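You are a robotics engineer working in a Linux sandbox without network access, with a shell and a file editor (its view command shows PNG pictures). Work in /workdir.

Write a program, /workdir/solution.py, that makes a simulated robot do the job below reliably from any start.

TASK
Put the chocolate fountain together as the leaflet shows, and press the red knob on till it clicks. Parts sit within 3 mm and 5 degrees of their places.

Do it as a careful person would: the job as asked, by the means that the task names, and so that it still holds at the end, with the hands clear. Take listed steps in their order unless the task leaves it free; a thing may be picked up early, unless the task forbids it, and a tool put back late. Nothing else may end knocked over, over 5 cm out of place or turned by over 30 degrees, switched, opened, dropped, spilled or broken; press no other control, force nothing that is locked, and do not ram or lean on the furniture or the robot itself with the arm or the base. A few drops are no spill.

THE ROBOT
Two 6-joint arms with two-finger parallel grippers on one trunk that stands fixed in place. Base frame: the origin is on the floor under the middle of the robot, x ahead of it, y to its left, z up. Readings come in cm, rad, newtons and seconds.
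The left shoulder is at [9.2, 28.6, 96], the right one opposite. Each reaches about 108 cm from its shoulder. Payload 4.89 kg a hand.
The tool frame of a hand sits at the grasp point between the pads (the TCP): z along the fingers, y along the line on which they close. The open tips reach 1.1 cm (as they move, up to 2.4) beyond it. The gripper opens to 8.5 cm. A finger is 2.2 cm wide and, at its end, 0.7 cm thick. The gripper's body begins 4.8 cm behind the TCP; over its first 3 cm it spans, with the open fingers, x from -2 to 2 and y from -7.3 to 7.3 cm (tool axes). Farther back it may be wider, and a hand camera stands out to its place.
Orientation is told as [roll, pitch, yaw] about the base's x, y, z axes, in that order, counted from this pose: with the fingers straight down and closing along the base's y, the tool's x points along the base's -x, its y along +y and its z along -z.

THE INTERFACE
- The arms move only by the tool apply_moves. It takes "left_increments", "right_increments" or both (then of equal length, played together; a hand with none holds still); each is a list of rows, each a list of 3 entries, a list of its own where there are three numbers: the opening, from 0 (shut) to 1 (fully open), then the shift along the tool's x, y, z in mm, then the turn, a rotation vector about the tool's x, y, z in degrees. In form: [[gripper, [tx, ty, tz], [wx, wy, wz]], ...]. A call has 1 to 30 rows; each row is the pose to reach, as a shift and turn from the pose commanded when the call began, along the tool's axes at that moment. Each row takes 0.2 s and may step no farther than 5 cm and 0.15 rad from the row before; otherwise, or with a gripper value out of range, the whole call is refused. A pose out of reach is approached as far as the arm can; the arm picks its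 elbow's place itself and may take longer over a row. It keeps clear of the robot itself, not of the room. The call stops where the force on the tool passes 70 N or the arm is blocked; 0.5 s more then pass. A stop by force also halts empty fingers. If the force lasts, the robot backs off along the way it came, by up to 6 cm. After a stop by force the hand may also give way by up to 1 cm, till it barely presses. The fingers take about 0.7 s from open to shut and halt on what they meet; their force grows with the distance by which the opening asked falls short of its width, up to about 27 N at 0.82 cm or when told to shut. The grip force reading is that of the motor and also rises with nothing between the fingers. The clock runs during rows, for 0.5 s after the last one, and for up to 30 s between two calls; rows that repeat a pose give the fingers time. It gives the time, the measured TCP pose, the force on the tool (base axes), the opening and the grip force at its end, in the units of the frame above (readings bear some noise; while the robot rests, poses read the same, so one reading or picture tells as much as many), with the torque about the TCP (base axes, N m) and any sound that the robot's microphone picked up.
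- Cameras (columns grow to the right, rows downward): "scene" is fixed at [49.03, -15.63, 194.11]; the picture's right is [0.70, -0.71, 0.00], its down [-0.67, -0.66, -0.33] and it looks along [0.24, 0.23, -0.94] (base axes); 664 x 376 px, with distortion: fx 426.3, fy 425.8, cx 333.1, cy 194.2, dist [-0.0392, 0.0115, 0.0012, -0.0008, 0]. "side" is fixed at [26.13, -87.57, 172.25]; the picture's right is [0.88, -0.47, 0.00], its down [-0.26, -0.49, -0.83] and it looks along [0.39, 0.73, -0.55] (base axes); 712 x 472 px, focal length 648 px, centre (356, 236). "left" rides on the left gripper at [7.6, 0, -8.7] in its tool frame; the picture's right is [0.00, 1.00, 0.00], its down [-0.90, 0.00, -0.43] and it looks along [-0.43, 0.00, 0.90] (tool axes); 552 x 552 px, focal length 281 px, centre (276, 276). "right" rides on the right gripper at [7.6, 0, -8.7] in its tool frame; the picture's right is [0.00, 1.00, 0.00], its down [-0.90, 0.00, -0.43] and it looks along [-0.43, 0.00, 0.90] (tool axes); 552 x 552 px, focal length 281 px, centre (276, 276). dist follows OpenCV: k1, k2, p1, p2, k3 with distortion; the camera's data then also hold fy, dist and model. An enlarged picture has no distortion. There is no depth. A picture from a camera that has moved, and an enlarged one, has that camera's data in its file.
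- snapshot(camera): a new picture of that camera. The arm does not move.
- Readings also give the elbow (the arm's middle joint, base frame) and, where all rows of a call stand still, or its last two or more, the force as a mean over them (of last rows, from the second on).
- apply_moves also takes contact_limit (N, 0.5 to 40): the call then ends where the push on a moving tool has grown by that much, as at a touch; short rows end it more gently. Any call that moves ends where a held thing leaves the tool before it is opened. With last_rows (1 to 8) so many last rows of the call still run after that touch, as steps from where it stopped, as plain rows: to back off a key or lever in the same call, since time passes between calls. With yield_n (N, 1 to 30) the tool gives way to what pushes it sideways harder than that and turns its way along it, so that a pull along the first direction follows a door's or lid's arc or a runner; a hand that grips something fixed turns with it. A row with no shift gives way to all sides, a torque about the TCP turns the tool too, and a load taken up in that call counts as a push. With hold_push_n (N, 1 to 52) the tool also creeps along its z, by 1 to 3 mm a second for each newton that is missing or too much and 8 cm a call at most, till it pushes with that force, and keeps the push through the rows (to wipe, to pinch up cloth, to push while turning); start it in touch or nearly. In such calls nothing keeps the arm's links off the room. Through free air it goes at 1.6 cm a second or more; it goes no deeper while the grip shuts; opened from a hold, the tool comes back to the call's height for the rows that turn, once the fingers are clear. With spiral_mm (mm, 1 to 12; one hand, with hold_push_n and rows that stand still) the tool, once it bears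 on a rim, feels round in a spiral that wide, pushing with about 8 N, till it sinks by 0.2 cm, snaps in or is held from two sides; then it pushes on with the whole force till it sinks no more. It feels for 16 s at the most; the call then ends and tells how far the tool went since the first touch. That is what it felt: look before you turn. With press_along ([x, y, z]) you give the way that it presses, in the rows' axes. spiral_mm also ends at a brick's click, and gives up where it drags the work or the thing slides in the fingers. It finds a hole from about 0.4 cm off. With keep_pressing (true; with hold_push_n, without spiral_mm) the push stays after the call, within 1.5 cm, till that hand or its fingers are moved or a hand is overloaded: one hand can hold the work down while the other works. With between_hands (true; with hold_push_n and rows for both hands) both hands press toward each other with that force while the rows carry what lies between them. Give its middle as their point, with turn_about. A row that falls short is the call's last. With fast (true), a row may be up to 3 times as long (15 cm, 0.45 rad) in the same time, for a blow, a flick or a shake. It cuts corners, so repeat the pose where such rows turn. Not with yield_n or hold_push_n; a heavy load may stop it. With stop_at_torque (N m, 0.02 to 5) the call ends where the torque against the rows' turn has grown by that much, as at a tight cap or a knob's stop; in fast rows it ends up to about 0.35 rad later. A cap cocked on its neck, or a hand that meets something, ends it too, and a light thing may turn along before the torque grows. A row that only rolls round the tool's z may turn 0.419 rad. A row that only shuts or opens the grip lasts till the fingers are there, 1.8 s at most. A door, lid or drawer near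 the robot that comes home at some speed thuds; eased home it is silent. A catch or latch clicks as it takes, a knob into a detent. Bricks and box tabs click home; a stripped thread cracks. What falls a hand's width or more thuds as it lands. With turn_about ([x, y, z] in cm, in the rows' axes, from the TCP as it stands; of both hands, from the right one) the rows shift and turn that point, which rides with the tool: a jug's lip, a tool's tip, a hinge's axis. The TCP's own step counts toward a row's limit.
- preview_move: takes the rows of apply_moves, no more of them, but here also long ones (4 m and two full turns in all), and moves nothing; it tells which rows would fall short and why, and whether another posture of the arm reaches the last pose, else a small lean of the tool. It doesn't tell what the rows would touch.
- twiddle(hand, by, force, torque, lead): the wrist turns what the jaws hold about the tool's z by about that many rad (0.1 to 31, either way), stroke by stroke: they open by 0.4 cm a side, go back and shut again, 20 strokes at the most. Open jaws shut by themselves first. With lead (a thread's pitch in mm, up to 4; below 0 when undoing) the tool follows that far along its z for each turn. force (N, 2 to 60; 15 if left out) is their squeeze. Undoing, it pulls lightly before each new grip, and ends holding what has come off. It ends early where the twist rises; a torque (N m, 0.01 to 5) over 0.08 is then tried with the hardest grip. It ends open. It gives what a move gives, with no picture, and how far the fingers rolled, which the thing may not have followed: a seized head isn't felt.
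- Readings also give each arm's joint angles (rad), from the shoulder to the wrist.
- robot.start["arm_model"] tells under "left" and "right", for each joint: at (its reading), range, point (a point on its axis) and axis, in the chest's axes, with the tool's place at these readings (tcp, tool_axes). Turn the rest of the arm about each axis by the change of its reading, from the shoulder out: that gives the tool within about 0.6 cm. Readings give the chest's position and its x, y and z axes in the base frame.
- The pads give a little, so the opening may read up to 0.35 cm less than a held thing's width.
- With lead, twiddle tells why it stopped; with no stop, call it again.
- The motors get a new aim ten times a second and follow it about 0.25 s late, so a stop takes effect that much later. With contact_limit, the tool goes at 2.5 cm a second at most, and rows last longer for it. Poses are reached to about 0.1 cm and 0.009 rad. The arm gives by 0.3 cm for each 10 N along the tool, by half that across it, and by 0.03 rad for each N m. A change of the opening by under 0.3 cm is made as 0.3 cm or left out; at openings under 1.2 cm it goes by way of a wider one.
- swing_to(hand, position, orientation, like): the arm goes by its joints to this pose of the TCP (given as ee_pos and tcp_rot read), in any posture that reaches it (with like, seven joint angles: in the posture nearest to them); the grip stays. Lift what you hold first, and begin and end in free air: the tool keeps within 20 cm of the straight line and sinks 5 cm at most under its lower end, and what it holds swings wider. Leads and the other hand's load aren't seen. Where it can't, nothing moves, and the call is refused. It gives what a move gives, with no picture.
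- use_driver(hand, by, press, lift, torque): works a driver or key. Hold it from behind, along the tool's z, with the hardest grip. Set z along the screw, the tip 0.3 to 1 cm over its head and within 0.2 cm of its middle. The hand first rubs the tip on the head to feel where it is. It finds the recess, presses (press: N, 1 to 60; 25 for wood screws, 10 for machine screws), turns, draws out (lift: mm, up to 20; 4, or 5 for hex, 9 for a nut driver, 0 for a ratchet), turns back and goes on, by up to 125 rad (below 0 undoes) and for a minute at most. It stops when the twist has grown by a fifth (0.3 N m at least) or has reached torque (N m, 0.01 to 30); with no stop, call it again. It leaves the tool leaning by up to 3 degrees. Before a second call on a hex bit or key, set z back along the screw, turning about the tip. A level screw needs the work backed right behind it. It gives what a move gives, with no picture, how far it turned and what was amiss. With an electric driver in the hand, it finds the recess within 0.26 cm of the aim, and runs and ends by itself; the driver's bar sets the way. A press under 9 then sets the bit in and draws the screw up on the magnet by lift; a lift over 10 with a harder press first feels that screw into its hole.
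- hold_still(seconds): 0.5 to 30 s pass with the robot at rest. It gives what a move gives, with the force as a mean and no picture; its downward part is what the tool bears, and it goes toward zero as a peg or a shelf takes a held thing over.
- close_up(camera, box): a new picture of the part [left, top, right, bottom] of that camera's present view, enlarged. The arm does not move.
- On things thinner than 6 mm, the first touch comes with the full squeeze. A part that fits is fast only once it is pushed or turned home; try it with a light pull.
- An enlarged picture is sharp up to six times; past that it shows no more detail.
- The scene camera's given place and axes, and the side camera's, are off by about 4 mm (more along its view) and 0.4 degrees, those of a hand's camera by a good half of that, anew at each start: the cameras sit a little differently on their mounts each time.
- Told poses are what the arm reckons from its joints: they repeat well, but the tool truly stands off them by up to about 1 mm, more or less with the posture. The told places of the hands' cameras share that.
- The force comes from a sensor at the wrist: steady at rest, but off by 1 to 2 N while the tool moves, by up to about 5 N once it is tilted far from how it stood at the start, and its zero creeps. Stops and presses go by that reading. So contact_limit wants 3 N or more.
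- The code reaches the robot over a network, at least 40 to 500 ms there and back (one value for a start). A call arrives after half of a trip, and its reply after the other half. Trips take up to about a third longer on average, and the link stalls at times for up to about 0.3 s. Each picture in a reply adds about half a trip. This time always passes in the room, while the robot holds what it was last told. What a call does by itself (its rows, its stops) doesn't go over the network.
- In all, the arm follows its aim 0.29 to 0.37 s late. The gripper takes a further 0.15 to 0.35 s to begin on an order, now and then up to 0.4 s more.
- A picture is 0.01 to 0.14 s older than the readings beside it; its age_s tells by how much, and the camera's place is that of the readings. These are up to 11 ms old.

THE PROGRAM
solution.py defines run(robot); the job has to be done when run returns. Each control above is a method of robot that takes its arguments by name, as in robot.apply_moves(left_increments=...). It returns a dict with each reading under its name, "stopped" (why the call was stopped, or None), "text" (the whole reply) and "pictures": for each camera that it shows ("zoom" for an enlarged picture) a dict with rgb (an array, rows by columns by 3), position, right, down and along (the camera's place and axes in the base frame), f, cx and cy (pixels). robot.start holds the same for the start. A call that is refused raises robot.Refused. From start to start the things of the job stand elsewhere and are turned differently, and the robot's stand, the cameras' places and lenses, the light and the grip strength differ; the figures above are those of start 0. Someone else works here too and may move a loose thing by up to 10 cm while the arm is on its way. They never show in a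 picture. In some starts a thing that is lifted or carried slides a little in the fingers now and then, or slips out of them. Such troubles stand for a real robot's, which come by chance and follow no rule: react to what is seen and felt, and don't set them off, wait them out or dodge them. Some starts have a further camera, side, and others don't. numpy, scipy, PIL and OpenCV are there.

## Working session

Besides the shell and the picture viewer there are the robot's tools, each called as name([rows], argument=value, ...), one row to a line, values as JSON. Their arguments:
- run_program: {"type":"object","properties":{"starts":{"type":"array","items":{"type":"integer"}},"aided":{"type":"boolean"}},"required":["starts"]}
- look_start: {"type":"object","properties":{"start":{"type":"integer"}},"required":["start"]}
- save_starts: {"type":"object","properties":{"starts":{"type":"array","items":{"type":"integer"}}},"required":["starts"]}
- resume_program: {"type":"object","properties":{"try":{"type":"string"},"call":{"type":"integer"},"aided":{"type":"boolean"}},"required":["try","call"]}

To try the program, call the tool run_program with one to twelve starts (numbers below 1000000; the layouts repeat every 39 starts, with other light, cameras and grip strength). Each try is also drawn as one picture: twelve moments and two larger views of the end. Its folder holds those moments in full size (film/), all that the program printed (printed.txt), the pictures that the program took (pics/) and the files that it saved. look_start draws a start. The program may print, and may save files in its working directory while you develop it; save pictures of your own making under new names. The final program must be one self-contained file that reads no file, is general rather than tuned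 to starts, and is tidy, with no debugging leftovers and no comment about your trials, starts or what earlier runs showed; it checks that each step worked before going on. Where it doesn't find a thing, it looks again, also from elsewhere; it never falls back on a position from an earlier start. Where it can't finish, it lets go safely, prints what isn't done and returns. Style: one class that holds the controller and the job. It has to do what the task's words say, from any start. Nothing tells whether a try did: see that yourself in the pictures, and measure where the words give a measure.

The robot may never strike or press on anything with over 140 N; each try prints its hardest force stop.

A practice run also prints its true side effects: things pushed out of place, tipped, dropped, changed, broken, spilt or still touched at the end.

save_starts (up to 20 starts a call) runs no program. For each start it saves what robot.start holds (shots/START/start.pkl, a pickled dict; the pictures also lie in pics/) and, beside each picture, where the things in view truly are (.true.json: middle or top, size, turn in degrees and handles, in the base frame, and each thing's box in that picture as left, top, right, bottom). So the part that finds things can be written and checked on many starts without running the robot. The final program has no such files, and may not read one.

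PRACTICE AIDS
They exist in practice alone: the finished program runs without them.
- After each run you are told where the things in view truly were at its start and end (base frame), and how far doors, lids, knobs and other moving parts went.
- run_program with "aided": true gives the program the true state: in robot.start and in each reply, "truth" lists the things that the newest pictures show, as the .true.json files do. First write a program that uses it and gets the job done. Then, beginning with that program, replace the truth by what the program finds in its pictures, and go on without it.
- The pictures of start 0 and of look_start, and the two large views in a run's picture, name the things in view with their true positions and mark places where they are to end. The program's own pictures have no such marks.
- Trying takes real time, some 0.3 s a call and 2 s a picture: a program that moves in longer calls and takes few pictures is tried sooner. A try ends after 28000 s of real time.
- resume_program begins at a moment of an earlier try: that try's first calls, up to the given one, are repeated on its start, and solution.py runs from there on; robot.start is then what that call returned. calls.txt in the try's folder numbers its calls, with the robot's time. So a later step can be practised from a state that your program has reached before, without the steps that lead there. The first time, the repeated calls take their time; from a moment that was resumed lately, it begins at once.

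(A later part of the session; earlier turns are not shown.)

View /tmp/m.png

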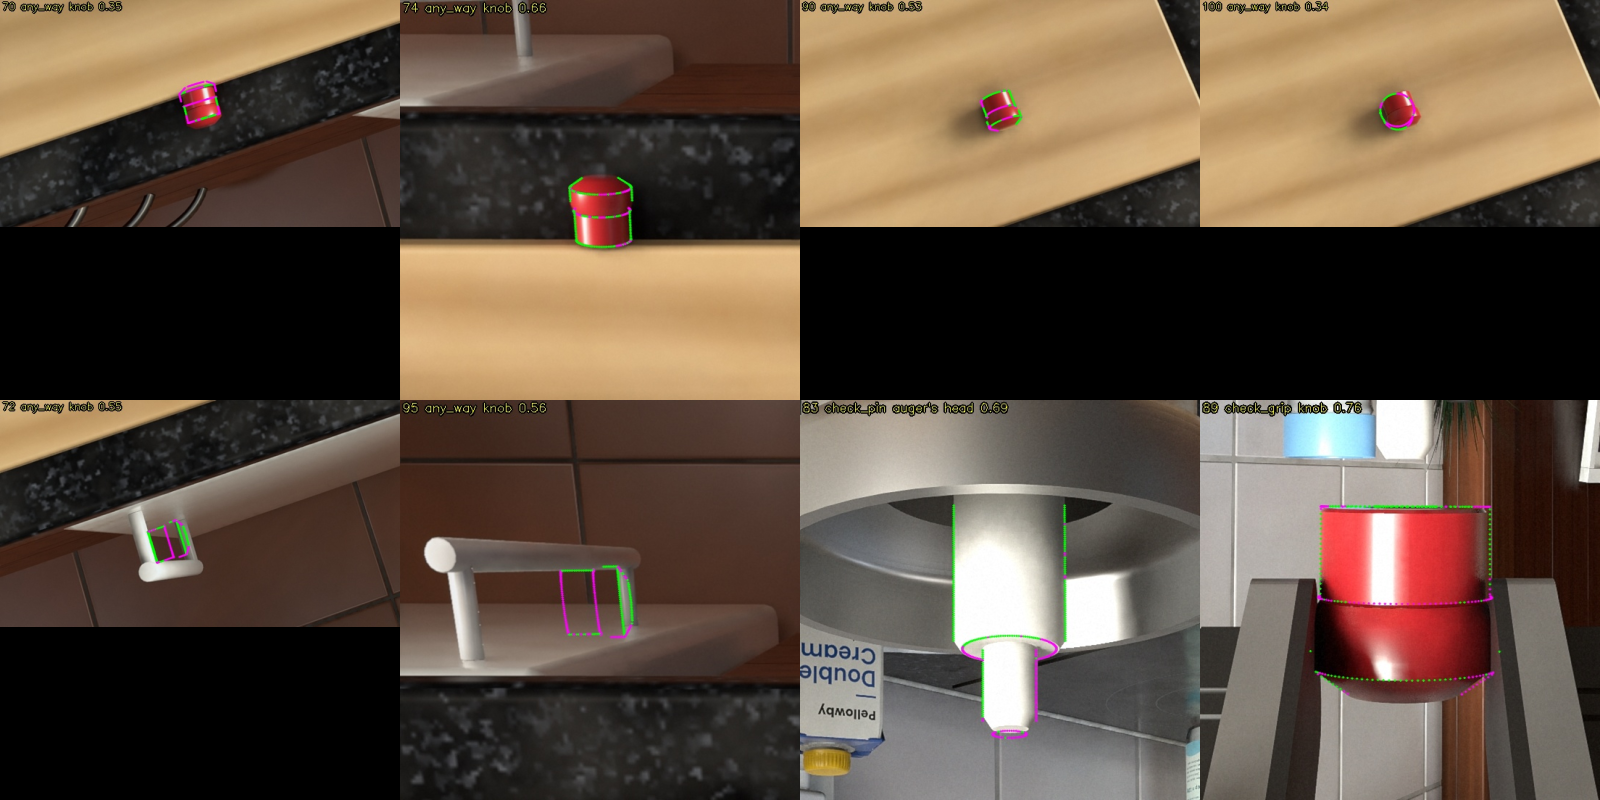

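```bash
cd /workdir; ls; wc -l src/*.py dev/*.py; cat dev/mk.sh; cat src/a_head.py src/b_geom.py
```

```text
__pycache__
dev
pics
runs
shots
solution.py
src
start0
   117 src/a_head.py
   129 src/b_geom.py
   319 src/c_vision.py
   143 src/c_z_survey.py
   123 src/d_arm.py
   251 src/e_class.py
   482 src/f_job.py
    49 dev/base.py
    67 dev/cal.py
    15 dev/ds.py
    13 dev/e1.py
    29 dev/e2.py
    11 dev/e3.py
    14 dev/e4.py
    18 dev/grid.py
    43 dev/kin.py
    21 dev/lib.py
     8 dev/ls.py
    14 dev/mont.py
     9 dev/prof.py
    39 dev/refine.py
    31 dev/rims.py
    23 dev/rz.py
     5 dev/t1.py
    13 dev/t2.py
    14 dev/t3.py
    20 dev/t4.py
    15 dev/t5.py
     7 dev/t5s.py
   100 dev/w.py
    13 dev/x1.py
    17 dev/x2.py
  2172 total
#!/bin/bash
cd /workdir; cat src/*.py > solution.py; for f in "$@"; do echo >> solution.py; cat dev/$f >> solution.py; done; python3 -m py_compile solution.py
"""Assemble the chocolate fountain as its leaflet shows.

Every part is a body of revolution. It is found by matching the edges of its
known profile in the pictures, carried on paths that are checked against a
model of the worktop, lined up with the fountain by the camera of the hand
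that holds it, and lowered by touch. Lengths are in cm, angles in rad unless
a name or a comment says otherwise. A pose is a pair (position, rotation); a
part's pose is the middle of its foot, with z along its axis.
"""
import functools
import itertools

import cv2
import numpy as np
from numpy.lib.stride_tricks import sliding_window_view
from scipy import ndimage
from scipy.optimize import least_squares, linear_sum_assignment
from scipy.spatial.transform import Rotation

UP = np.array([0.0, 0.0, 1.0])
FINGERS_DOWN = np.diag([-1.0, 1.0, -1.0])
HANDS = ("left", "right")
COLOURS = ("red", "white", "steel")
FULL_OPENING = 8.5
BOARD_SIZE = (31.0, 78.0)
BOARD_THICKNESS = 1.4
BOARD_HEIGHT = 91.4
CELL = 0.04
MARGIN = 90


def tier_shape(bore, skirt):
    """A collar of the given bore on a skirt of the given radius."""
    wall = bore + 0.32
    return dict(
        outline=[(skirt - 0.3, 0), (skirt, 0), (skirt - 0.15, 0.4), (skirt - 0.5, 0.85),
                 (wall + 0.08, 1.78), (wall, 1.9), (wall, 3), (bore, 3), (bore, 1.5),
                 (skirt - 0.65, 0.55)],
        rims=[(bore, 3, 2), (wall, 3, 2), (bore, 1.48, 1), (skirt, 0, 0.7), (skirt - 0.3, 0, 0.5)],
        colour="steel", usual=0.75, sure=0.5)


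# outline: (radius, height) corners, anticlockwise; rims: (radius, height, weight) of sharp edges;
# usual: the share of its edges that a close view matches when the pose is right; sure: the score in a distant
# view that needs no closer look.
SHAPES = {
    "base": dict(
        outline=[(0, 0), (6.5, 0), (6.5, 0.4), (7, 0.4), (7, 2.4), (6.6, 3.8), (6, 5), (5.7, 5.2),
                 (0.9, 5.2), (0.9, 5.95), (0.76, 6.2), (0.3, 6.2), (0.3, 8.4), (0.2, 8.6), (0, 8.6)],
        rims=[(7, 0.4, 0.5), (0.76, 6.2, 4), (0.9, 5.2, 2), (0.2, 8.6, 4)],
        colour="red", usual=0.68, sure=0.38),
    "basin": dict(
        outline=[(0.94, 0), (5.5, 0), (8.44, 2.83), (7.93, 2.84), (5.3, 0.3), (2.84, 0.3), (2.84, 2.5),
                 (2.62, 2.55), (2.44, 2.3), (2.44, 0.3), (0.94, 0.3)],
        rims=[(8.44, 2.83, 1), (7.93, 2.84, 1), (0.94, 0.3, 3), (2.83, 2.49, 1)],
        colour="steel", usual=0.78, sure=0.5),
    "auger": dict(
        outline=[(0.34, 0), (0.65, 0), (0.65, 2.4), (0.5, 2.4), (0.5, 12.65), (0.63, 12.65), (0.63, 14.5),
                 (0.55, 14.6), (0.3, 14.6), (0.3, 15.45), (0.2, 15.6), (0, 15.6), (0, 2.4), (0.34, 2.4)],
        rims=[(0.65, 0, 3), (0.53, 14.58, 2), (0.19, 15.55, 2)],
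        flight=dict(radius=1.3, start=0.6, pitch=2.28, turns=5, thickness=0.16),
        colour="white", usual=0.66, sure=0.34),
    "tower": dict(
        outline=[(1.44, 0), (2.4, 0), (2.4, 4.13), (2.2, 4.13), (2.2, 7.13), (2, 7.13), (2, 10.02), (1.8, 10.02),
                 (1.8, 13), (1.44, 13)],
        rims=[(1.44, 13, 2), (1.8, 12.95, 2), (2, 10.02, 1), (1.8, 10.02, 1), (2.2, 7.13, 1), (2, 7.13, 1),
              (2.4, 4.13, 1), (2.2, 4.13, 1), (2.4, 0, 1), (1.44, 0, 0.5)],
        colour="steel", usual=0.6, sure=0.38),
    "large tier": tier_shape(2.24, 6.2),
    "medium tier": tier_shape(2.04, 5.0),
    "small tier": tier_shape(1.84, 3.9),
    "crown cup": dict(
        outline=[(1.84, 0), (2.2, 0), (2.2, 1), (2.74, 1.4), (2.8, 1.6), (2.8, 2.4), (2.6, 2.4), (2.55, 1.65),
                 (1.44, 1.2), (1.44, 1), (1.84, 1)],
        rims=[(2.8, 2.4, 2), (2.6, 2.4, 2), (1.44, 1.2, 2), (1.44, 1, 0.5), (2.2, 0, 0.7), (1.84, 0, 0.7)],
        colour="steel", usual=0.8, sure=0.5),
    "knob": dict(
        outline=[(0.32, 0), (0.9, 0), (0.9, 0.95), (0.85, 1), (1, 1.25), (1, 1.7), (0.6, 1.97), (0, 2), (0, 1),
                 (0.32, 1)],
        rims=[(0.99, 1.7, 2), (0.92, 0.96, 0.7), (0.9, 0, 1), (0.32, 0, 1)],
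        colour="red", usual=0.72, sure=0.5),
    "auger's head": dict(
        outline=[(0, 0), (0.63, 0), (0.63, 1.85), (0.53, 1.93), (0.3, 1.93), (0.3, 2.76), (0.19, 2.9), (0, 2.9)],
        rims=[(0.53, 1.93, 1), (0.19, 2.9, 2)],
        colour="white", usual=0.6),
    "peg": dict(outline=[(0, 0), (0.35, 0), (0.35, 2), (0, 2)], usual=1),
}

# The leaflet's steps, in order. sight: the part by which the fountain's axis is found. seat, gates, clear: heights
# of the foot over the base's foot when it is home, where a close fit begins, and when it is free of the fountain.
# bore: height in it of the edge that enters first. band, floor, width: the best and the lowest height to grip it
# at, and its width there. tilts: of the tool, the best first.
STEPS = {
    "basin": dict(sight="base", seat=5.2, gates=(6.2,), clear=8.6, bore=0,
                  band=1.5, floor=0.6, width=5.68, tilts=(0, -12, 12, -24, 24, -34, 34)),
    "auger": dict(sight="basin", seat=6.2, gates=(8.6,), clear=8.6, bore=0,
                  band=13.6, floor=12.25, width=1.26, tilts=(-45, -38, -52, -30)),
    "tower": dict(sight="basin", seat=5.55, gates=(18.3, 7.75), clear=21.8, bore=0,
                  band=11.5, floor=10.2, width=3.6, tilts=(-45, -52, -38, -60)),
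    "large tier": dict(sight="tower", seat=8.35, gates=(17.15, 11.35), clear=21.8, bore=1.4,
                       band=2.5, floor=1.85, width=5.12, tilts=(60, 55, 66)),
    "medium tier": dict(sight="tower", seat=11.35, gates=(17.15, 14.2), clear=21.8, bore=1.4,
                        band=2.5, floor=1.85, width=4.72, tilts=(55, 60, 48, 66)),
    "small tier": dict(sight="tower", seat=14.2, gates=(17.15,), clear=21.8, bore=1.4,
                       band=2.5, floor=1.85, width=4.32, tilts=(50, 56, 42, 62)),
    "crown cup": dict(sight="tower", seat=17.75, gates=(18.55,), clear=21.8, bore=0,
                      band=2.0, floor=0.45, width=5.6, tilts=(42, 50, 32, 58, 20)),
    "knob": dict(sight="crown cup", seat=21.0, gates=(21.8,), clear=21.8, bore=0,
                 band=1.5, floor=0.3, width=2.0, tilts=(0, -15, 15, -30, 30, -45, 45)),
}
PARTS = ("base", *STEPS)
HEAD_HEIGHT = 18.85
TRIES = 7
PAD = 1.1
SIDE_TILTS = (-45, -52, -60, 45, 52, 60, -70, 70, -82, 82)


# ---------------------------------------------------------------- geometry

def turn(vector):
    """Rotation matrix of a rotation vector."""
    return cv2.Rodrigues(np.asarray(vector, float))[0]


def turn_vector(matrix):
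    """Rotation vector of a rotation matrix."""
    return Rotation.from_matrix(matrix).as_rotvec()


def unit(vectors):
    vectors = np.asarray(vectors, float)
    return vectors / np.maximum(np.linalg.norm(vectors, axis=-1, keepdims=True), 1e-9)


def swing(source, target):
    """Shortest rotation that takes one direction to another."""
    axis = np.cross(source, target)
    angle = np.arctan2(np.linalg.norm(axis), np.dot(source, target))
    return turn(angle * (unit(axis) if np.linalg.norm(axis) > 1e-9 else np.array([1.0, 0, 0])))


def lean(pose):
    """Angle in degrees between a part's axis and the vertical."""
    return np.degrees(np.arccos(np.clip(pose[1][2, 2], -1, 1)))


def chain(outer, inner):
    return outer[0] + outer[1] @ inner[0], outer[1] @ inner[1]


def inverse(pose):
    return -pose[1].T @ pose[0], pose[1].T


def shifted(pose, offset):
    return pose[0] + offset, pose[1]


def to_world(pose, points):
    return points @ pose[1].T + pose[0]


def to_local(pose, points):
    return (points - pose[0]) @ pose[1]


def tool_axes(yaw, tilt):
    """Fingers down, tilted (degrees; above 0 the camera's side rises), then turned about the vertical."""
    return turn(np.radians(yaw) * UP) @ turn([0, np.radians(tilt), 0]) @ FINGERS_DOWN


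def distance_table(outline):
    """Signed distance to an outline on a grid of (height, radius) with a margin of 2 cm."""
    corners = np.array(outline, float)
    width, height = np.ceil((corners.max(0) + (2, 4)) / CELL).astype(int)
    inside = np.zeros((height, width), np.uint8)
    cv2.fillPoly(inside, [np.round((corners + (0, 2)) / CELL * 16).astype(np.int32)], 1, shift=4)
    cells = ndimage.distance_transform_edt(1 - inside) - np.maximum(ndimage.distance_transform_edt(inside) - 1, 0)
    return cells * CELL


def prepare_shape(shape):
    """Add sizes and distance tables; "hull" also covers what the outline leaves out."""
    shape["radius"], shape["height"] = np.max(shape["outline"], axis=0)
    shape["solid"] = shape["hull"] = distance_table(shape["outline"])
    flight = shape.get("flight")
    if flight:
        low, high = flight["start"], flight["start"] + flight["turns"] * flight["pitch"]
        shape["radius"] = flight["radius"]
        shape["hull"] = distance_table(shape["outline"][:2] + [(0.65, low), (shape["radius"], low),
                                       (shape["radius"], high), (0.5, high)] + shape["outline"][4:])
    shape["span"] = np.hypot(shape["radius"], shape["height"] / 2)
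    shape["least"] = shape["usual"] - 0.17


for _shape in SHAPES.values():
    prepare_shape(_shape)


def table_distance(table, points):
    """Signed distance of points, given in a part's frame, to its surface."""
    col, row = np.hypot(points[..., 0], points[..., 1]) / CELL, (points[..., 2] + 2) / CELL
    near_col, near_row = np.minimum(col, table.shape[1] - 1), np.clip(row, 0, table.shape[0] - 1)
    inner = table[(near_row + 0.5).astype(int), (near_col + 0.5).astype(int)]
    return inner + CELL * np.hypot(col - near_col, row - near_row)


def middle(name, pose):
    return pose[0] + pose[1][:, 2] * SHAPES[name]["height"] / 2


def alike(name, pose, other, distance):
    """Whether two poses of a part are within a distance and a few degrees of each other."""
    return (np.linalg.norm(middle(name, pose) - middle(name, other)) < distance
            and pose[1][:, 2] @ other[1][:, 2] > np.cos(np.radians(5)))


def other_hand(hand):
    return HANDS[hand == "left"]


def tip_reach(opening):
    """How far the fingertips stand beyond the TCP."""
    return np.interp(opening, [0, 2, 3.5, 5.1, 7, 8.5], [2.4, 2.4, 2.3, 2.05, 1.6, 1.1])


@functools.lru_cache(maxsize=None)
def hand_spheres(opening):
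    """Rows (x, y, z, radius) that cover the hand, in the tool frame."""
    half, tip = opening / 2, tip_reach(opening)
    side = [(x, half + 0.35, tip - z, 0.37) for x in (-0.8, -0.27, 0.27, 0.8) for z in np.linspace(0.3, 3.5, 7)]
    side += [(x, half + 0.9, tip - z, 0.5) for x in (-0.5, 0.5) for z in (1.1, 1.9, 2.7, 3.5)]
    for share in np.linspace(0, 1, 7):
        y, z = np.array([half + 1, tip - 4.1]) * (1 - share) + np.array([1.27, -7.9]) * share
        side += [(x, y, z, 0.7) for x in (-1.3, 0, 1.3)]
    for share in np.linspace(0, 1, 4):
        y, z = np.array([half + 2.4, tip - 4.8]) * (1 - share) + np.array([6.2, tip - 9.2]) * share
        side += [(x, y, z, 1.0) for x in (-0.6, 0.6)]
    side += [(x, y, z, 1.1) for x in (-0.9, 0.9) for y, z in ((0.6, -5.8), (1.8, -6), (3.3, -8.2))]
    side += [(-4.4, 0.8, z, 1.3) for z in (-9, -11)]
    side = np.array(side)
    centre = [(0, 0, z, 4.0) for z in (-11.5, -14, -16.5, -19, -21.5)]
    centre += [(0, 0, -24.5, 5.0), (8.1, 0, -9.8, 1.9), (5.8, 0, -11.3, 1.0)]
    return np.vstack([side, side * (1, -1, 1, 1), centre])
```

```bash
cd /workdir; cat src/c_vision.py src/c_z_survey.py
```

```text
# ---------------------------------------------------------------- pictures

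def make_view(picture):
    """A picture with its gradients and its camera's pose."""
    left, _, right = np.linalg.svd(np.stack([picture[key] for key in ("right", "down", "along")], 1))
    smooth = cv2.GaussianBlur(picture["rgb"].astype(np.float32), (0, 0), 1.0)
    gx, gy = cv2.Sobel(smooth, -1, 1, 0) / 8, cv2.Sobel(smooth, -1, 0, 1) / 8
    return dict(pose=(np.array(picture["position"], float), left @ right), f=picture["f"],
                centre=np.array([picture["cx"], picture["cy"]]) - 0.5, rgb=picture["rgb"], gx=gx, gy=gy,
                grain=0.5 + 2 * float(np.percentile(np.linalg.norm(gx[::3, ::3], axis=-1), 30)),
                spheres=np.zeros((0, 4)), others=[], maps={})


def project(view, points):
    local = to_local(view["pose"], points)
    return view["f"] * local[..., :2] / np.maximum(local[..., 2:], 0.1) + view["centre"]


def rays(view, pixels):
    flat = (np.asarray(pixels, float) - view["centre"]) / view["f"]
    return np.concatenate([flat, np.ones_like(flat[..., :1])], -1) @ view["pose"][1].T


def onto_level(view, pixels, height):
    """Where the lines of sight through pixels meet a level plane."""
    eye, ways = view["pose"][0], rays(view, pixels)
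    return eye + ways * (height - eye[2]) / np.minimum(ways[..., 2:], -1e-3)


def in_picture(view, pixels, border=4):
    return np.all((pixels > border) & (pixels < np.array(view["rgb"].shape[1::-1]) - 1 - border), axis=-1)


def colour_maps(rgb):
    """How red, how white, how like steel and how like the board's wood each pixel is."""
    r, g, b = np.moveaxis(rgb.astype(np.float32) + 4, -1, 0)
    grey = np.clip((b / r - 0.62) / 0.15, 0, 1)
    return dict(red=np.clip((1 - g / r - 0.42) / 0.15, 0, 1) * np.clip((b / g - 0.65) / 0.15, 0, 1) * (r > 45),
                white=grey * np.clip((g - 110) / 50, 0, 1),
                steel=grey * np.clip((g - 45) / 25, 0, 1),
                wood=((b / g < 0.86) & (g / r > 0.66) & (g / r < 1.0) & (r > 80)).astype(np.float32))


def response_maps(view, scale):
    """Maps of edges in eight directions, then of the colours, of the picture shrunk by scale, with a margin."""
    if scale not in view["maps"]:
        small = cv2.resize(view["rgb"].astype(np.float32), None, fx=1 / scale, fy=1 / scale,
                           interpolation=cv2.INTER_AREA)
        smooth = cv2.GaussianBlur(small, (0, 0), 0.6)
        gx, gy = cv2.Sobel(smooth, -1, 1, 0) / 8, cv2.Sobel(smooth, -1, 0, 1) / 8
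        xx, yy, xy = (gx * gx).sum(-1), (gy * gy).sum(-1), (gx * gy).sum(-1)
        size, angle = np.sqrt(xx + yy), np.arctan2(2 * xy, xx - yy) / 2
        strength = size / (size + 2 + view["grain"] / scale + cv2.GaussianBlur(size, (0, 0), 3) / 2)
        maps = [strength * np.maximum(np.cos(2 * (angle - k * np.pi / 8)), 0) ** 4 for k in range(8)]
        colours = colour_maps(small)
        maps = np.stack(maps + [colours[key] for key in COLOURS]).astype(np.float32)
        view["maps"][scale] = np.pad(maps, ((0, 0), (MARGIN, MARGIN), (MARGIN, MARGIN)))
    return view["maps"][scale]


# ---------------------------------------------------------------- matching a part to pictures

def ring(radius, height, angles):
    radius, height, angles = np.broadcast_arrays(radius, height, angles)
    return np.stack([radius * np.cos(angles), radius * np.sin(angles), height], -1)


def hidden_by(shape, points, eye, own):
    """Which points (in the shape's frame) the shape hides from an eye."""
    ways = unit(eye - points)
    offset = UP * shape["height"] / 2 - points
    along = np.sum(offset * ways, 1)
    chord = np.sqrt(np.maximum(shape["span"] ** 2 - np.sum(offset ** 2, 1) + along ** 2, 0))
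    first, last = np.maximum(along - chord, 0.1), np.maximum(along + chord, 0.1)
    steps = first[:, None] + (last - first)[:, None] * np.linspace(0, 1, 70) ** (1.6 if own else 1)
    probes = points[:, None] + steps[..., None] * ways[:, None]
    hidden = table_distance(shape["solid" if own else "hull"], probes) < (-0.02 if own else 0.06)
    flight = shape.get("flight")
    if flight and own:
        turns = (probes[..., 2] - flight["start"]) / flight["pitch"]
        phase = turns - np.arctan2(probes[..., 1], probes[..., 0]) / (2 * np.pi)
        off = (phase + 0.5) % 1 - 0.5
        hidden |= ((np.abs(off) < 0.07) & (np.abs(turns - off - flight["turns"] / 2) < flight["turns"] / 2)
                   & (np.hypot(probes[..., 0], probes[..., 1]) < flight["radius"] - 0.05) & (steps > 0.3))
    return hidden.any(1)


def unobstructed(view, points):
    """Which points the camera sees past the hand and past the other parts that it knows of."""
    eye = view["pose"][0]
    free = in_picture(view, project(view, points))
    if len(view["spheres"]):
        ways, offset = unit(points - eye), view["spheres"][:, :3] - eye
        along = ways @ offset.T
        crossing = np.sum(offset ** 2, 1) - along ** 2 < (view["spheres"][:, 3] + 0.05) ** 2
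        free &= ~np.any(crossing & (along > 2) & (along < np.linalg.norm(points - eye, axis=1)[:, None] + 0.2), 1)
    for name, pose in view["others"]:
        if free.any():
            free[free] = ~hidden_by(SHAPES[name], to_local(pose, points[free]), to_local(pose, eye), False)
    return free


def edge_points(name, pose, view, count):
    """About count points on the part's rims and silhouette that face the camera: places, tangents, weights."""
    shape, eye = SHAPES[name], to_local(pose, view["pose"][0])
    flight = shape.get("flight")
    gap = (sum(2 * np.pi * rim[0] for rim in shape["rims"]) + shape["height"] * (4 if flight else 2)) / count
    points, tangents, weights = [], [], []

    def add(places, ways, weight):
        points.append(places)
        tangents.append(np.broadcast_to(ways, places.shape))
        weights.append(np.full(len(places), weight))

    for radius, height, weight in shape["rims"]:
        n = max(int(2 * np.pi * radius / gap), count // 16)
        angles = np.arange(n) * 2 * np.pi / n
        add(ring(radius, height, angles), ring(1, 0, angles + np.pi / 2), weight * 2 * np.pi * radius / n)
    reach, bearing = max(np.hypot(eye[0], eye[1]), 1e-6), np.arctan2(eye[1], eye[0])
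    for (r0, z0), (r1, z1) in zip(shape["outline"], shape["outline"][1:]):
        length = np.hypot(r1 - r0, z1 - z0)
        cosine = (r0 - (r1 - r0) / (z1 - z0) * (z0 - eye[2])) / reach if z1 > z0 else 2
        if abs(cosine) < 0.97 and length > 0.3:
            n = int(length / gap) + 2
            share = (np.arange(n) + 0.5) / n
            for angle in bearing + np.arccos(cosine) * np.array([-1, 1]):
                add(ring(r0 + (r1 - r0) * share, z0 + (z1 - z0) * share, angle),
                    unit(ring(r1 - r0, z1 - z0, angle)), length / n * (2 if max(r0, r1) < 0.95 else 0.7))
    if flight:
        n = int(2 * np.pi * flight["radius"] * flight["turns"] / gap)
        angles = (np.arange(n) + 0.5) / n * 2 * np.pi * flight["turns"]
        rise = flight["pitch"] / (2 * np.pi)
        facing = np.sign(np.cos(angles - bearing)) * np.sign(eye[2] - flight["start"] - rise * angles)
        add(ring(flight["radius"], flight["start"] + rise * angles - facing * flight["thickness"] / 2, angles),
            unit(ring(flight["radius"], rise, angles + np.pi / 2)), gap)
    points, tangents, weights = np.vstack(points), np.vstack(tangents), np.concatenate(weights)
    keep = ~hidden_by(shape, points, eye, True)
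    return to_world(pose, points[keep]), tangents[keep] @ pose[1].T, weights[keep]


def face_points(name, pose, view):
    """Points on the part's surface that show its own colour rather than a reflection of the board."""
    shape, eye = SHAPES[name], to_local(pose, view["pose"][0])
    corners = np.array(shape["outline"] + shape["outline"][:1], float)
    marks = np.concatenate([[0], np.cumsum(np.linalg.norm(np.diff(corners, axis=0), axis=1))])
    at = (np.arange(240) + 0.5) / 240 * marks[-1]
    angles = np.arange(240) * 2.4
    points = ring(np.interp(at, marks, corners[:, 0]), np.interp(at, marks, corners[:, 1]), angles)
    step = np.diff(corners, axis=0)[np.searchsorted(marks, at) - 1]
    normals = unit(ring(step[:, 1], -step[:, 0], angles))
    keep = (np.sum(normals * unit(eye - points), 1) > 0.4) & ~hidden_by(shape, points, eye, True)
    return to_world(pose, points[keep])


def picture_normals(view, points, tangents):
    pixels = project(view, points)
    ways = unit(project(view, points + 0.01 * tangents) - pixels)
    return pixels, np.stack([ways[:, 1], -ways[:, 0]], 1)


def direction_bins(normals, weights):
    """Each edge's direction in eighths of a half turn, and shares in which no one direction outweighs the rest."""
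    bins = np.round(np.arctan2(normals[:, 1], normals[:, 0]) / (np.pi / 8)).astype(int) % 8
    totals = ndimage.convolve1d(np.bincount(bins, weights / weights.sum(), 8), (0.25, 0.5, 0.25), mode="wrap")
    shares = weights / (totals[bins] + 0.05)
    return bins, shares / shares.sum()


def pixels_per_cm(name, pose, view):
    return view["f"] / max(to_local(view["pose"], middle(name, pose))[2], 1)


def template(name, pose, view):
    """The part's edges in sight: points, direction bins and shares; None if too little of it is in sight."""
    points, tangents, weights = edge_points(name, pose, view, 160)
    keep = unobstructed(view, points)
    if weights[keep].sum() < 0.15 * weights.sum() or keep.sum() < 8:
        return None
    return points[keep], *direction_bins(picture_normals(view, points[keep], tangents[keep])[1], weights[keep])


def match_far(name, pose, view, reach, cell):
    """Slide a distant part's edges and colour over the picture, in steps of a cell: the best (score, pose)."""
    per_cm, edges = pixels_per_cm(name, pose, view), template(name, pose, view)
    if edges is None:
        return 0.0, pose
    scale = max(1, round(per_cm * cell))
    half = min(int(reach * per_cm / scale) + 1, MARGIN - 2)
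    windows = sliding_window_view(response_maps(view, scale)[:, MARGIN - half:, MARGIN - half:], (2 * half + 1,) * 2, (1, 2))

    def mean_response(points, layers, shares):
        col, row = ((project(view, points) + 0.5) / scale).astype(int).T
        return np.tensordot((shares / shares.sum()).astype(np.float32), windows[layers, row, col], 1)

    score = mean_response(*edges)
    faces = face_points(name, pose, view)
    faces = faces[unobstructed(view, faces)]
    if len(faces) > 4:
        colour = SHAPES[name]["colour"]
        share = 0.3 if colour == "steel" else 0.9
        score *= 1 - share + share * mean_response(faces, 8 + COLOURS.index(colour), np.ones(len(faces)))
    row, col = np.unravel_index(score.argmax(), score.shape)
    centre = middle(name, pose)
    pixel = project(view, centre) + scale * (np.array([col, row]) - half)
    return float(score[row, col]), shifted(pose, onto_level(view, pixel, centre[2]) - centre)


def match_near(name, pose, view, reach, rise):
    """Shift a nearby part by up to reach sideways and rise up or down: the (score, pose) that best fits the edges."""
    edges, cell = template(name, pose, view), min(0.06 + 0.02 * reach, SHAPES[name]["radius"] / 10)
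    if edges is None:
        return 0.0, pose
    points, bins, shares = edges
    scale = max(1, round(pixels_per_cm(name, pose, view) * cell))
    maps, score, best = response_maps(view, scale), 0.0, np.zeros(3)
    level = np.linspace(-reach, reach, 2 * round(reach / cell) + 1)
    local = to_local(view["pose"], points).T.astype(np.float32)
    for height in np.linspace(-rise, rise, 2 * round(rise / cell / 2) + 1) if rise > cell else [0]:
        offsets = np.stack(np.meshgrid(level, level, height), -1).reshape(-1, 3)
        x, y, z = local[:, None] + (offsets @ view["pose"][1]).T[..., None].astype(np.float32)
        zoom = np.float32(view["f"] / scale) / np.maximum(z, 1)
        col, row = (np.clip(across * zoom + np.float32((centre + 0.5) / scale + MARGIN), 0, size - 1).astype(np.int32)
                    for across, centre, size in zip((x, y), view["centre"], maps.shape[:0:-1]))
        scores = maps[bins, row, col] @ shares.astype(np.float32)
        if scores.max() > score:
            score, best = float(scores.max()), offsets[scores.argmax()]
    return score, shifted(pose, best)


def nearest_edges(view, pixels, normals, reach):
    """Offset along each normal of the most likely edge within reach pixels, and how distinct that edge is."""
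    steps = np.linspace(-reach - 1, reach + 1, 2 * int(reach) + 13)
    probes = (pixels[:, None] + steps[:, None] * normals[:, None]).astype(np.float32)
    gx, gy = (cv2.remap(view[key], probes, None, cv2.INTER_LINEAR, borderMode=cv2.BORDER_REPLICATE)
              for key in ("gx", "gy"))
    nx, ny = normals[:, None, :1], normals[:, None, 1:]
    across, along = np.linalg.norm(gx * nx + gy * ny, axis=-1), np.linalg.norm(gx * ny - gy * nx, axis=-1)
    before, here, after = across[:, :-2], across[:, 1:-1], across[:, 2:]
    clear = np.maximum(here - 1.5 * along[:, 1:-1] - view["grain"] / 2, 0)
    distinct = np.where((here > before) & (here >= after), clear / (clear + view["grain"] + here.max(1)[:, None] / 5), 0)
    best = np.argmax(distinct * np.exp(-0.5 * (steps[1:-1] / reach) ** 2), 1)
    before, here, after, distinct = (a[np.arange(len(best)), best] for a in (before, here, after, distinct))
    refinement = np.clip(0.5 * (before - after) / np.minimum(before - 2 * here + after, -1e-6), -0.5, 0.5)
    return steps[1:-1][best] + refinement * (steps[1] - steps[0]), distinct


def edge_equations(name, pose, view, reach):
    """Linear equations for a small shift and turn of the part about its middle that puts it on the edges seen.

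    Returns the rows, the offsets in pixels, their weights, the share of the edges in sight that are matched
    and the share of its edges that are in sight.
    """
    points, tangents, weights = edge_points(name, pose, view, 420)
    keep = unobstructed(view, points)
    if keep.sum() < 10:
        return np.zeros((0, 6)), np.zeros(0), np.zeros(0), 0.0, 0.0
    in_sight = weights[keep].sum() / weights.sum()
    points, tangents, weights = points[keep], tangents[keep], weights[keep] / weights[keep].sum()
    pixels, normals = picture_normals(view, points, tangents)
    offsets, distinct = nearest_edges(view, pixels, normals, reach)
    local = to_local(view["pose"], points)
    pull = np.column_stack([normals, -np.sum(normals * local[:, :2], 1) / local[:, 2]]) * view["f"] / local[:, 2:]
    pull = pull @ view["pose"][1].T
    rows = np.hstack([pull, np.cross(points - middle(name, pose), pull)])
    tolerance = max(1.2, 0.022 * view["f"] / np.median(local[:, 2]))
    matched = np.sum(direction_bins(normals, weights)[1] * np.minimum(2 * distinct, 1) * (np.abs(offsets) < tolerance))
    return rows, offsets, 150 * weights * distinct / (1 + (3 * offsets / reach) ** 2) ** 2, matched, in_sight


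def nudged(name, pose, change):
    centre, rotation = middle(name, pose), turn(change[3:])
    return centre + change[:3] + rotation @ (pose[0] - centre), rotation @ pose[1]


def fit_pose(name, pose, view, slack, reach=0.2):
    """Pull a pose onto the edges in the view; slack is how far it may give (3 shifts, 3 turns).

    Returns the pose, the share of matched edges and the share of edges in sight.
    """
    prior, total = np.diag(1 / np.square(slack)), np.zeros(6)
    for share in (1, 1, 0.7, 0.5, 0.35, 0.25, 0.18, 0.18, 0.18):
        pixels = max(2, share * reach * pixels_per_cm(name, pose, view))
        rows, offsets, weights, matched, in_sight = edge_equations(name, pose, view, pixels)
        change = np.linalg.solve(prior + rows.T @ (rows * weights[:, None]), rows.T @ (weights * offsets) - prior @ total)
        pose, total = nudged(name, pose, change), total + change
    return pose, float(matched), in_sight


def locate(name, trials, view, reach, rise, give):
    """Of some trial poses, the one that best fits the view when shifted (see match_near) and turned by about give.

    Returns the pose and the share of its edges that are matched.
    """
    starts = sorted((match_near(name, pose, view, reach, rise) for pose in trials), key=lambda item: -item[0])
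    slack = (0.2, 0.2, 0.2, give, give, give + 0.3 * (name == "auger"))
    best = (trials[0], 0.0)
    for pose in [pose for _, pose in starts[:min(2 + len(trials) // 6, 8)]] + trials[:1]:
        if reach > 1:
            pose = match_near(name, pose, view, 0.5, 0.3)[1]
        if give > 0.05:
            pose = fit_pose(name, pose, view, slack, 0.45)[0]
        pose, matched, in_sight = fit_pose(name, pose, view, slack)
        best = max(best, (pose, matched * min(in_sight / 0.3, 1)), key=lambda item: item[1])
        if best[1] > 0.88:
            break
    return best


def clearly_better(expected, other):
    """Of two (pose, matched) pairs the expected one, unless the other matches clearly better."""
    return other if other[1] > expected[1] + 0.08 else expected


def spun(name, pose):
    """The pose, and for the auger also its turns about its own axis."""
    spins = np.arange(12) * np.pi / 6 if name == "auger" else [0.0]
    return [(pose[0], pose[1] @ turn(spin * UP)) for spin in spins]


# ---------------------------------------------------------------- finding things

def find_board(views):
    """Pose of the middle of the board's top (x points away from the robot), or None."""
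    step, best = 0.25, (0.45, None)
    inner, outer = ((np.array(BOARD_SIZE[::-1]) + 2 * margin) / step for margin in (0, 3))
    inner, outer = (tuple(int(v) // 2 * 2 + 1 for v in size) for size in (inner, outer))
    grid = np.stack(np.meshgrid(np.arange(25, 115, step), np.arange(-75, 75, step), [0], indexing="ij"), -1)[:, :, 0]
    woods = [colour_maps(cv2.blur(view["rgb"], (3, 3)))["wood"] for view in views]
    for yaw in np.radians([0, 1, -1, 2, -2, 4, -4, 6, -6, 9, -9, 12, -12]):
        points = to_world((UP * BOARD_HEIGHT, turn(yaw * UP)), grid)
        wood, seen = np.zeros((2,) + grid.shape[:2], np.float32)
        for view, mask in zip(views, woods):
            pixels = project(view, points).astype(np.float32)
            wood += cv2.remap(mask, pixels, None, cv2.INTER_LINEAR) * in_picture(view, pixels, 0)
            seen += in_picture(view, pixels, 0)
        vote = np.where(seen > 0, wood / np.maximum(seen, 1) - 0.3, 0).astype(np.float32)
        within, around = (cv2.boxFilter(vote, -1, size, normalize=False, borderType=cv2.BORDER_CONSTANT)
                          for size in (inner, outer))
        score = (2 * within - around) / np.prod(inner) - 0.01 * bool(yaw)
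        if score.max() > best[0]:
            best = score.max(), (points[np.unravel_index(score.argmax(), score.shape)], turn(yaw * UP))
    return best[1]


def resting_pose(name, axis, point, floor, spin=0.0):
    """The part with its axis along a direction, its middle over a point, and touching a level floor."""
    shape, axes = SHAPES[name], swing(UP, unit(axis)) @ turn(spin * UP)
    corners = np.array(shape["outline"], float)
    if "flight" in shape:
        corners = np.vstack([corners, [(shape["radius"], 2), (shape["radius"], 11)]])
    lowest = np.min(corners[:, 1] * axes[2, 2] - corners[:, 0] * np.hypot(axes[0, 2], axes[1, 2]))
    foot = point - axes[:, 2] * shape["height"] / 2
    return np.array([foot[0], foot[1], floor - lowest]), axes


def ways_to_rest(name, point, board, upright):
    """Poses in which a part may be found over a point: standing, or else tipped, lying or upside down."""
    beyond = np.abs(to_local(board, point)[:2]) - np.array(BOARD_SIZE) / 2
    floors = [board[0][2]] * bool(beyond.max() < 5) + [board[0][2] - BOARD_THICKNESS] * bool(beyond.max() > -5)
    spins = np.arange(6) * np.pi / 3 if name == "auger" else [0]
    if upright:
        return [resting_pose(name, UP, point, floors[0], spin) for spin in spins]
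    leans = {"auger": [90], "tower": [89], "knob": [87], "crown cup": [15, 31]}.get(name, [8, 16, 28])
    headings = {"auger": 48, "tower": 24, "knob": 12}.get(name, 8)
    poses = [resting_pose(name, -UP, point, floors[0]), resting_pose(name, UP, point, floors[-1])]
    for angle, heading, spin in itertools.product(np.radians(leans), np.arange(headings) * 2 * np.pi / headings, spins[::2]):
        if angle > 1 or len(floors) == 2 or beyond.max() > 0:
            axis = ring(np.sin(angle), np.cos(angle), heading)
            poses += [resting_pose(name, axis, point, floor, spin) for floor in floors[0 if angle > 1 else -1:]]
    return poses


def ways_to_perch(name, base):
    """Poses in which a part may hang on the fountain without being home."""
    step, poses = STEPS[name], []
    leans = [(0, 0)] + list(itertools.product(np.radians([12, 25, 40]), np.arange(8) * np.pi / 4))
    for height, (angle, heading) in itertools.product(np.arange(step["seat"] + 1, step["clear"] + 1, 1.2), leans):
        pose = (base[0] + height * UP, swing(UP, ring(np.sin(angle), np.cos(angle), heading)))
        poses += spun(name, pose)[::3]
    return poses


def near_board(board, point):
    local = to_local(board, point)
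    return -BOARD_SIZE[0] / 2 - 7 < local[0] < BOARD_SIZE[0] / 2 + 1.5 and abs(local[1]) < BOARD_SIZE[1] / 2 + 13


def find_part(name, views, board, upright):
    """Where the part may be on or beside the board: (share of matched edges, pose), best first."""
    trials = []
    for x, y in itertools.product((-16, -4, 8, 14), np.arange(-48, 49, 12)):
        point = to_world(board, np.array([x, y, 0]))
        offsets = [np.abs(project(view, point) / view["rgb"].shape[1::-1] - 0.5).max() for view in views]
        if min(offsets) < 0.6:
            view = views[int(np.argmin(offsets))]
            for pose in ways_to_rest(name, point, board, upright):
                trials.append((*match_far(name, pose, view, 8, 0.17), view))
    found, tried = [], []
    for _, pose, view in sorted(trials, key=lambda trial: -trial[0]):
        spot = middle(name, pose)
        if len(tried) == (8 if upright and name != "auger" else 24):
            break
        if not near_board(board, spot) or sum(np.linalg.norm(spot - other) < 2.5 for other in tried) >= 4:
            continue
        tried.append(spot)
        pose = match_far(name, pose, view, 1, 0.1)[1]
        give = 0.003 if upright else 0.08
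        pose, matched, in_sight = fit_pose(name, pose, view, (0.3, 0.3, 0.1, give, give, give + (name == "auger")))
        if near_board(board, middle(name, pose)) and in_sight > 0.4:
            found.append((np.sqrt(matched * match_far(name, pose, view, 0.1, 0.1)[0]), pose))
    return sorted(found, key=lambda item: -item[0])


def share_out(found):
    """From each part's possible places, one each, so that no two share a place and the sum of the scores is best."""
    sites, offers = [], {}
    for name, options in found.items():
        for score, pose in options:
            spot = middle(name, pose)[:2]
            near = [k for k, site in enumerate(sites) if np.linalg.norm(site - spot) < 2.8] + [len(sites)]
            if near[0] == len(sites):
                sites.append(spot)
            offers.setdefault((name, near[0]), (score, pose))
    names = list(found)
    scores = np.zeros((len(names), len(sites)))
    for (name, site), (score, _) in offers.items():
        scores[names.index(name), site] = score
    pairs = zip(*linear_sum_assignment(scores, maximize=True))
    return {names[row]: offers[names[row], col] for row, col in pairs if scores[row, col] > 0.2}


def solve_mount(name, sightings):
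    """How a hand's camera sits off its told place, from views of one part and the poses that they gave.

    Returns that error (a pose in the camera's axes), the part's pose and how far the views disagree.
    """
    seen = [chain(inverse(view["pose"]), (middle(name, pose), pose[1])) for view, pose in sightings]
    last = sightings[-1][1]
    flat = lean(last) < 3

    def misfits(guess):
        error, centre, axis = (guess[:3], turn(guess[3:6])), guess[6:9], unit([guess[9], guess[10], 1])
        rows = []
        for (view, _), local in zip(sightings, seen):
            position, axes = chain(chain(view["pose"], error), local)
            sight = unit(centre - view["pose"][0])
            offset = position - centre
            rows += [(offset - 0.5 * sight * (offset @ sight)) / 0.03, (axes[:, 2] - axis) / 0.008]
        return rows

    def residuals(guess):
        floor = (guess[8] - SHAPES[name]["height"] / 2 - BOARD_HEIGHT) / 0.08
        standing = np.array([floor, guess[9] / 0.002, guess[10] / 0.002]) * (flat and abs(last[0][2] - BOARD_HEIGHT) < 1)
        return np.concatenate(misfits(guess) + [guess[:6] / (0.25, 0.25, 0.5, 0.005, 0.005, 0.005), standing])

    first = np.concatenate([np.zeros(6), middle(name, last), last[1][:2, 2] / last[1][2, 2]])
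    best = least_squares(residuals, first, loss="soft_l1", x_scale="jac").x
    axes = swing(UP, unit([best[9], best[10], 1]))
    spread = 0.03 * np.linalg.norm(misfits(best)[::2], axis=1).max()
    return (best[:3], turn(best[3:6])), (best[6:9] - axes[:, 2] * SHAPES[name]["height"] / 2, axes), spread
```

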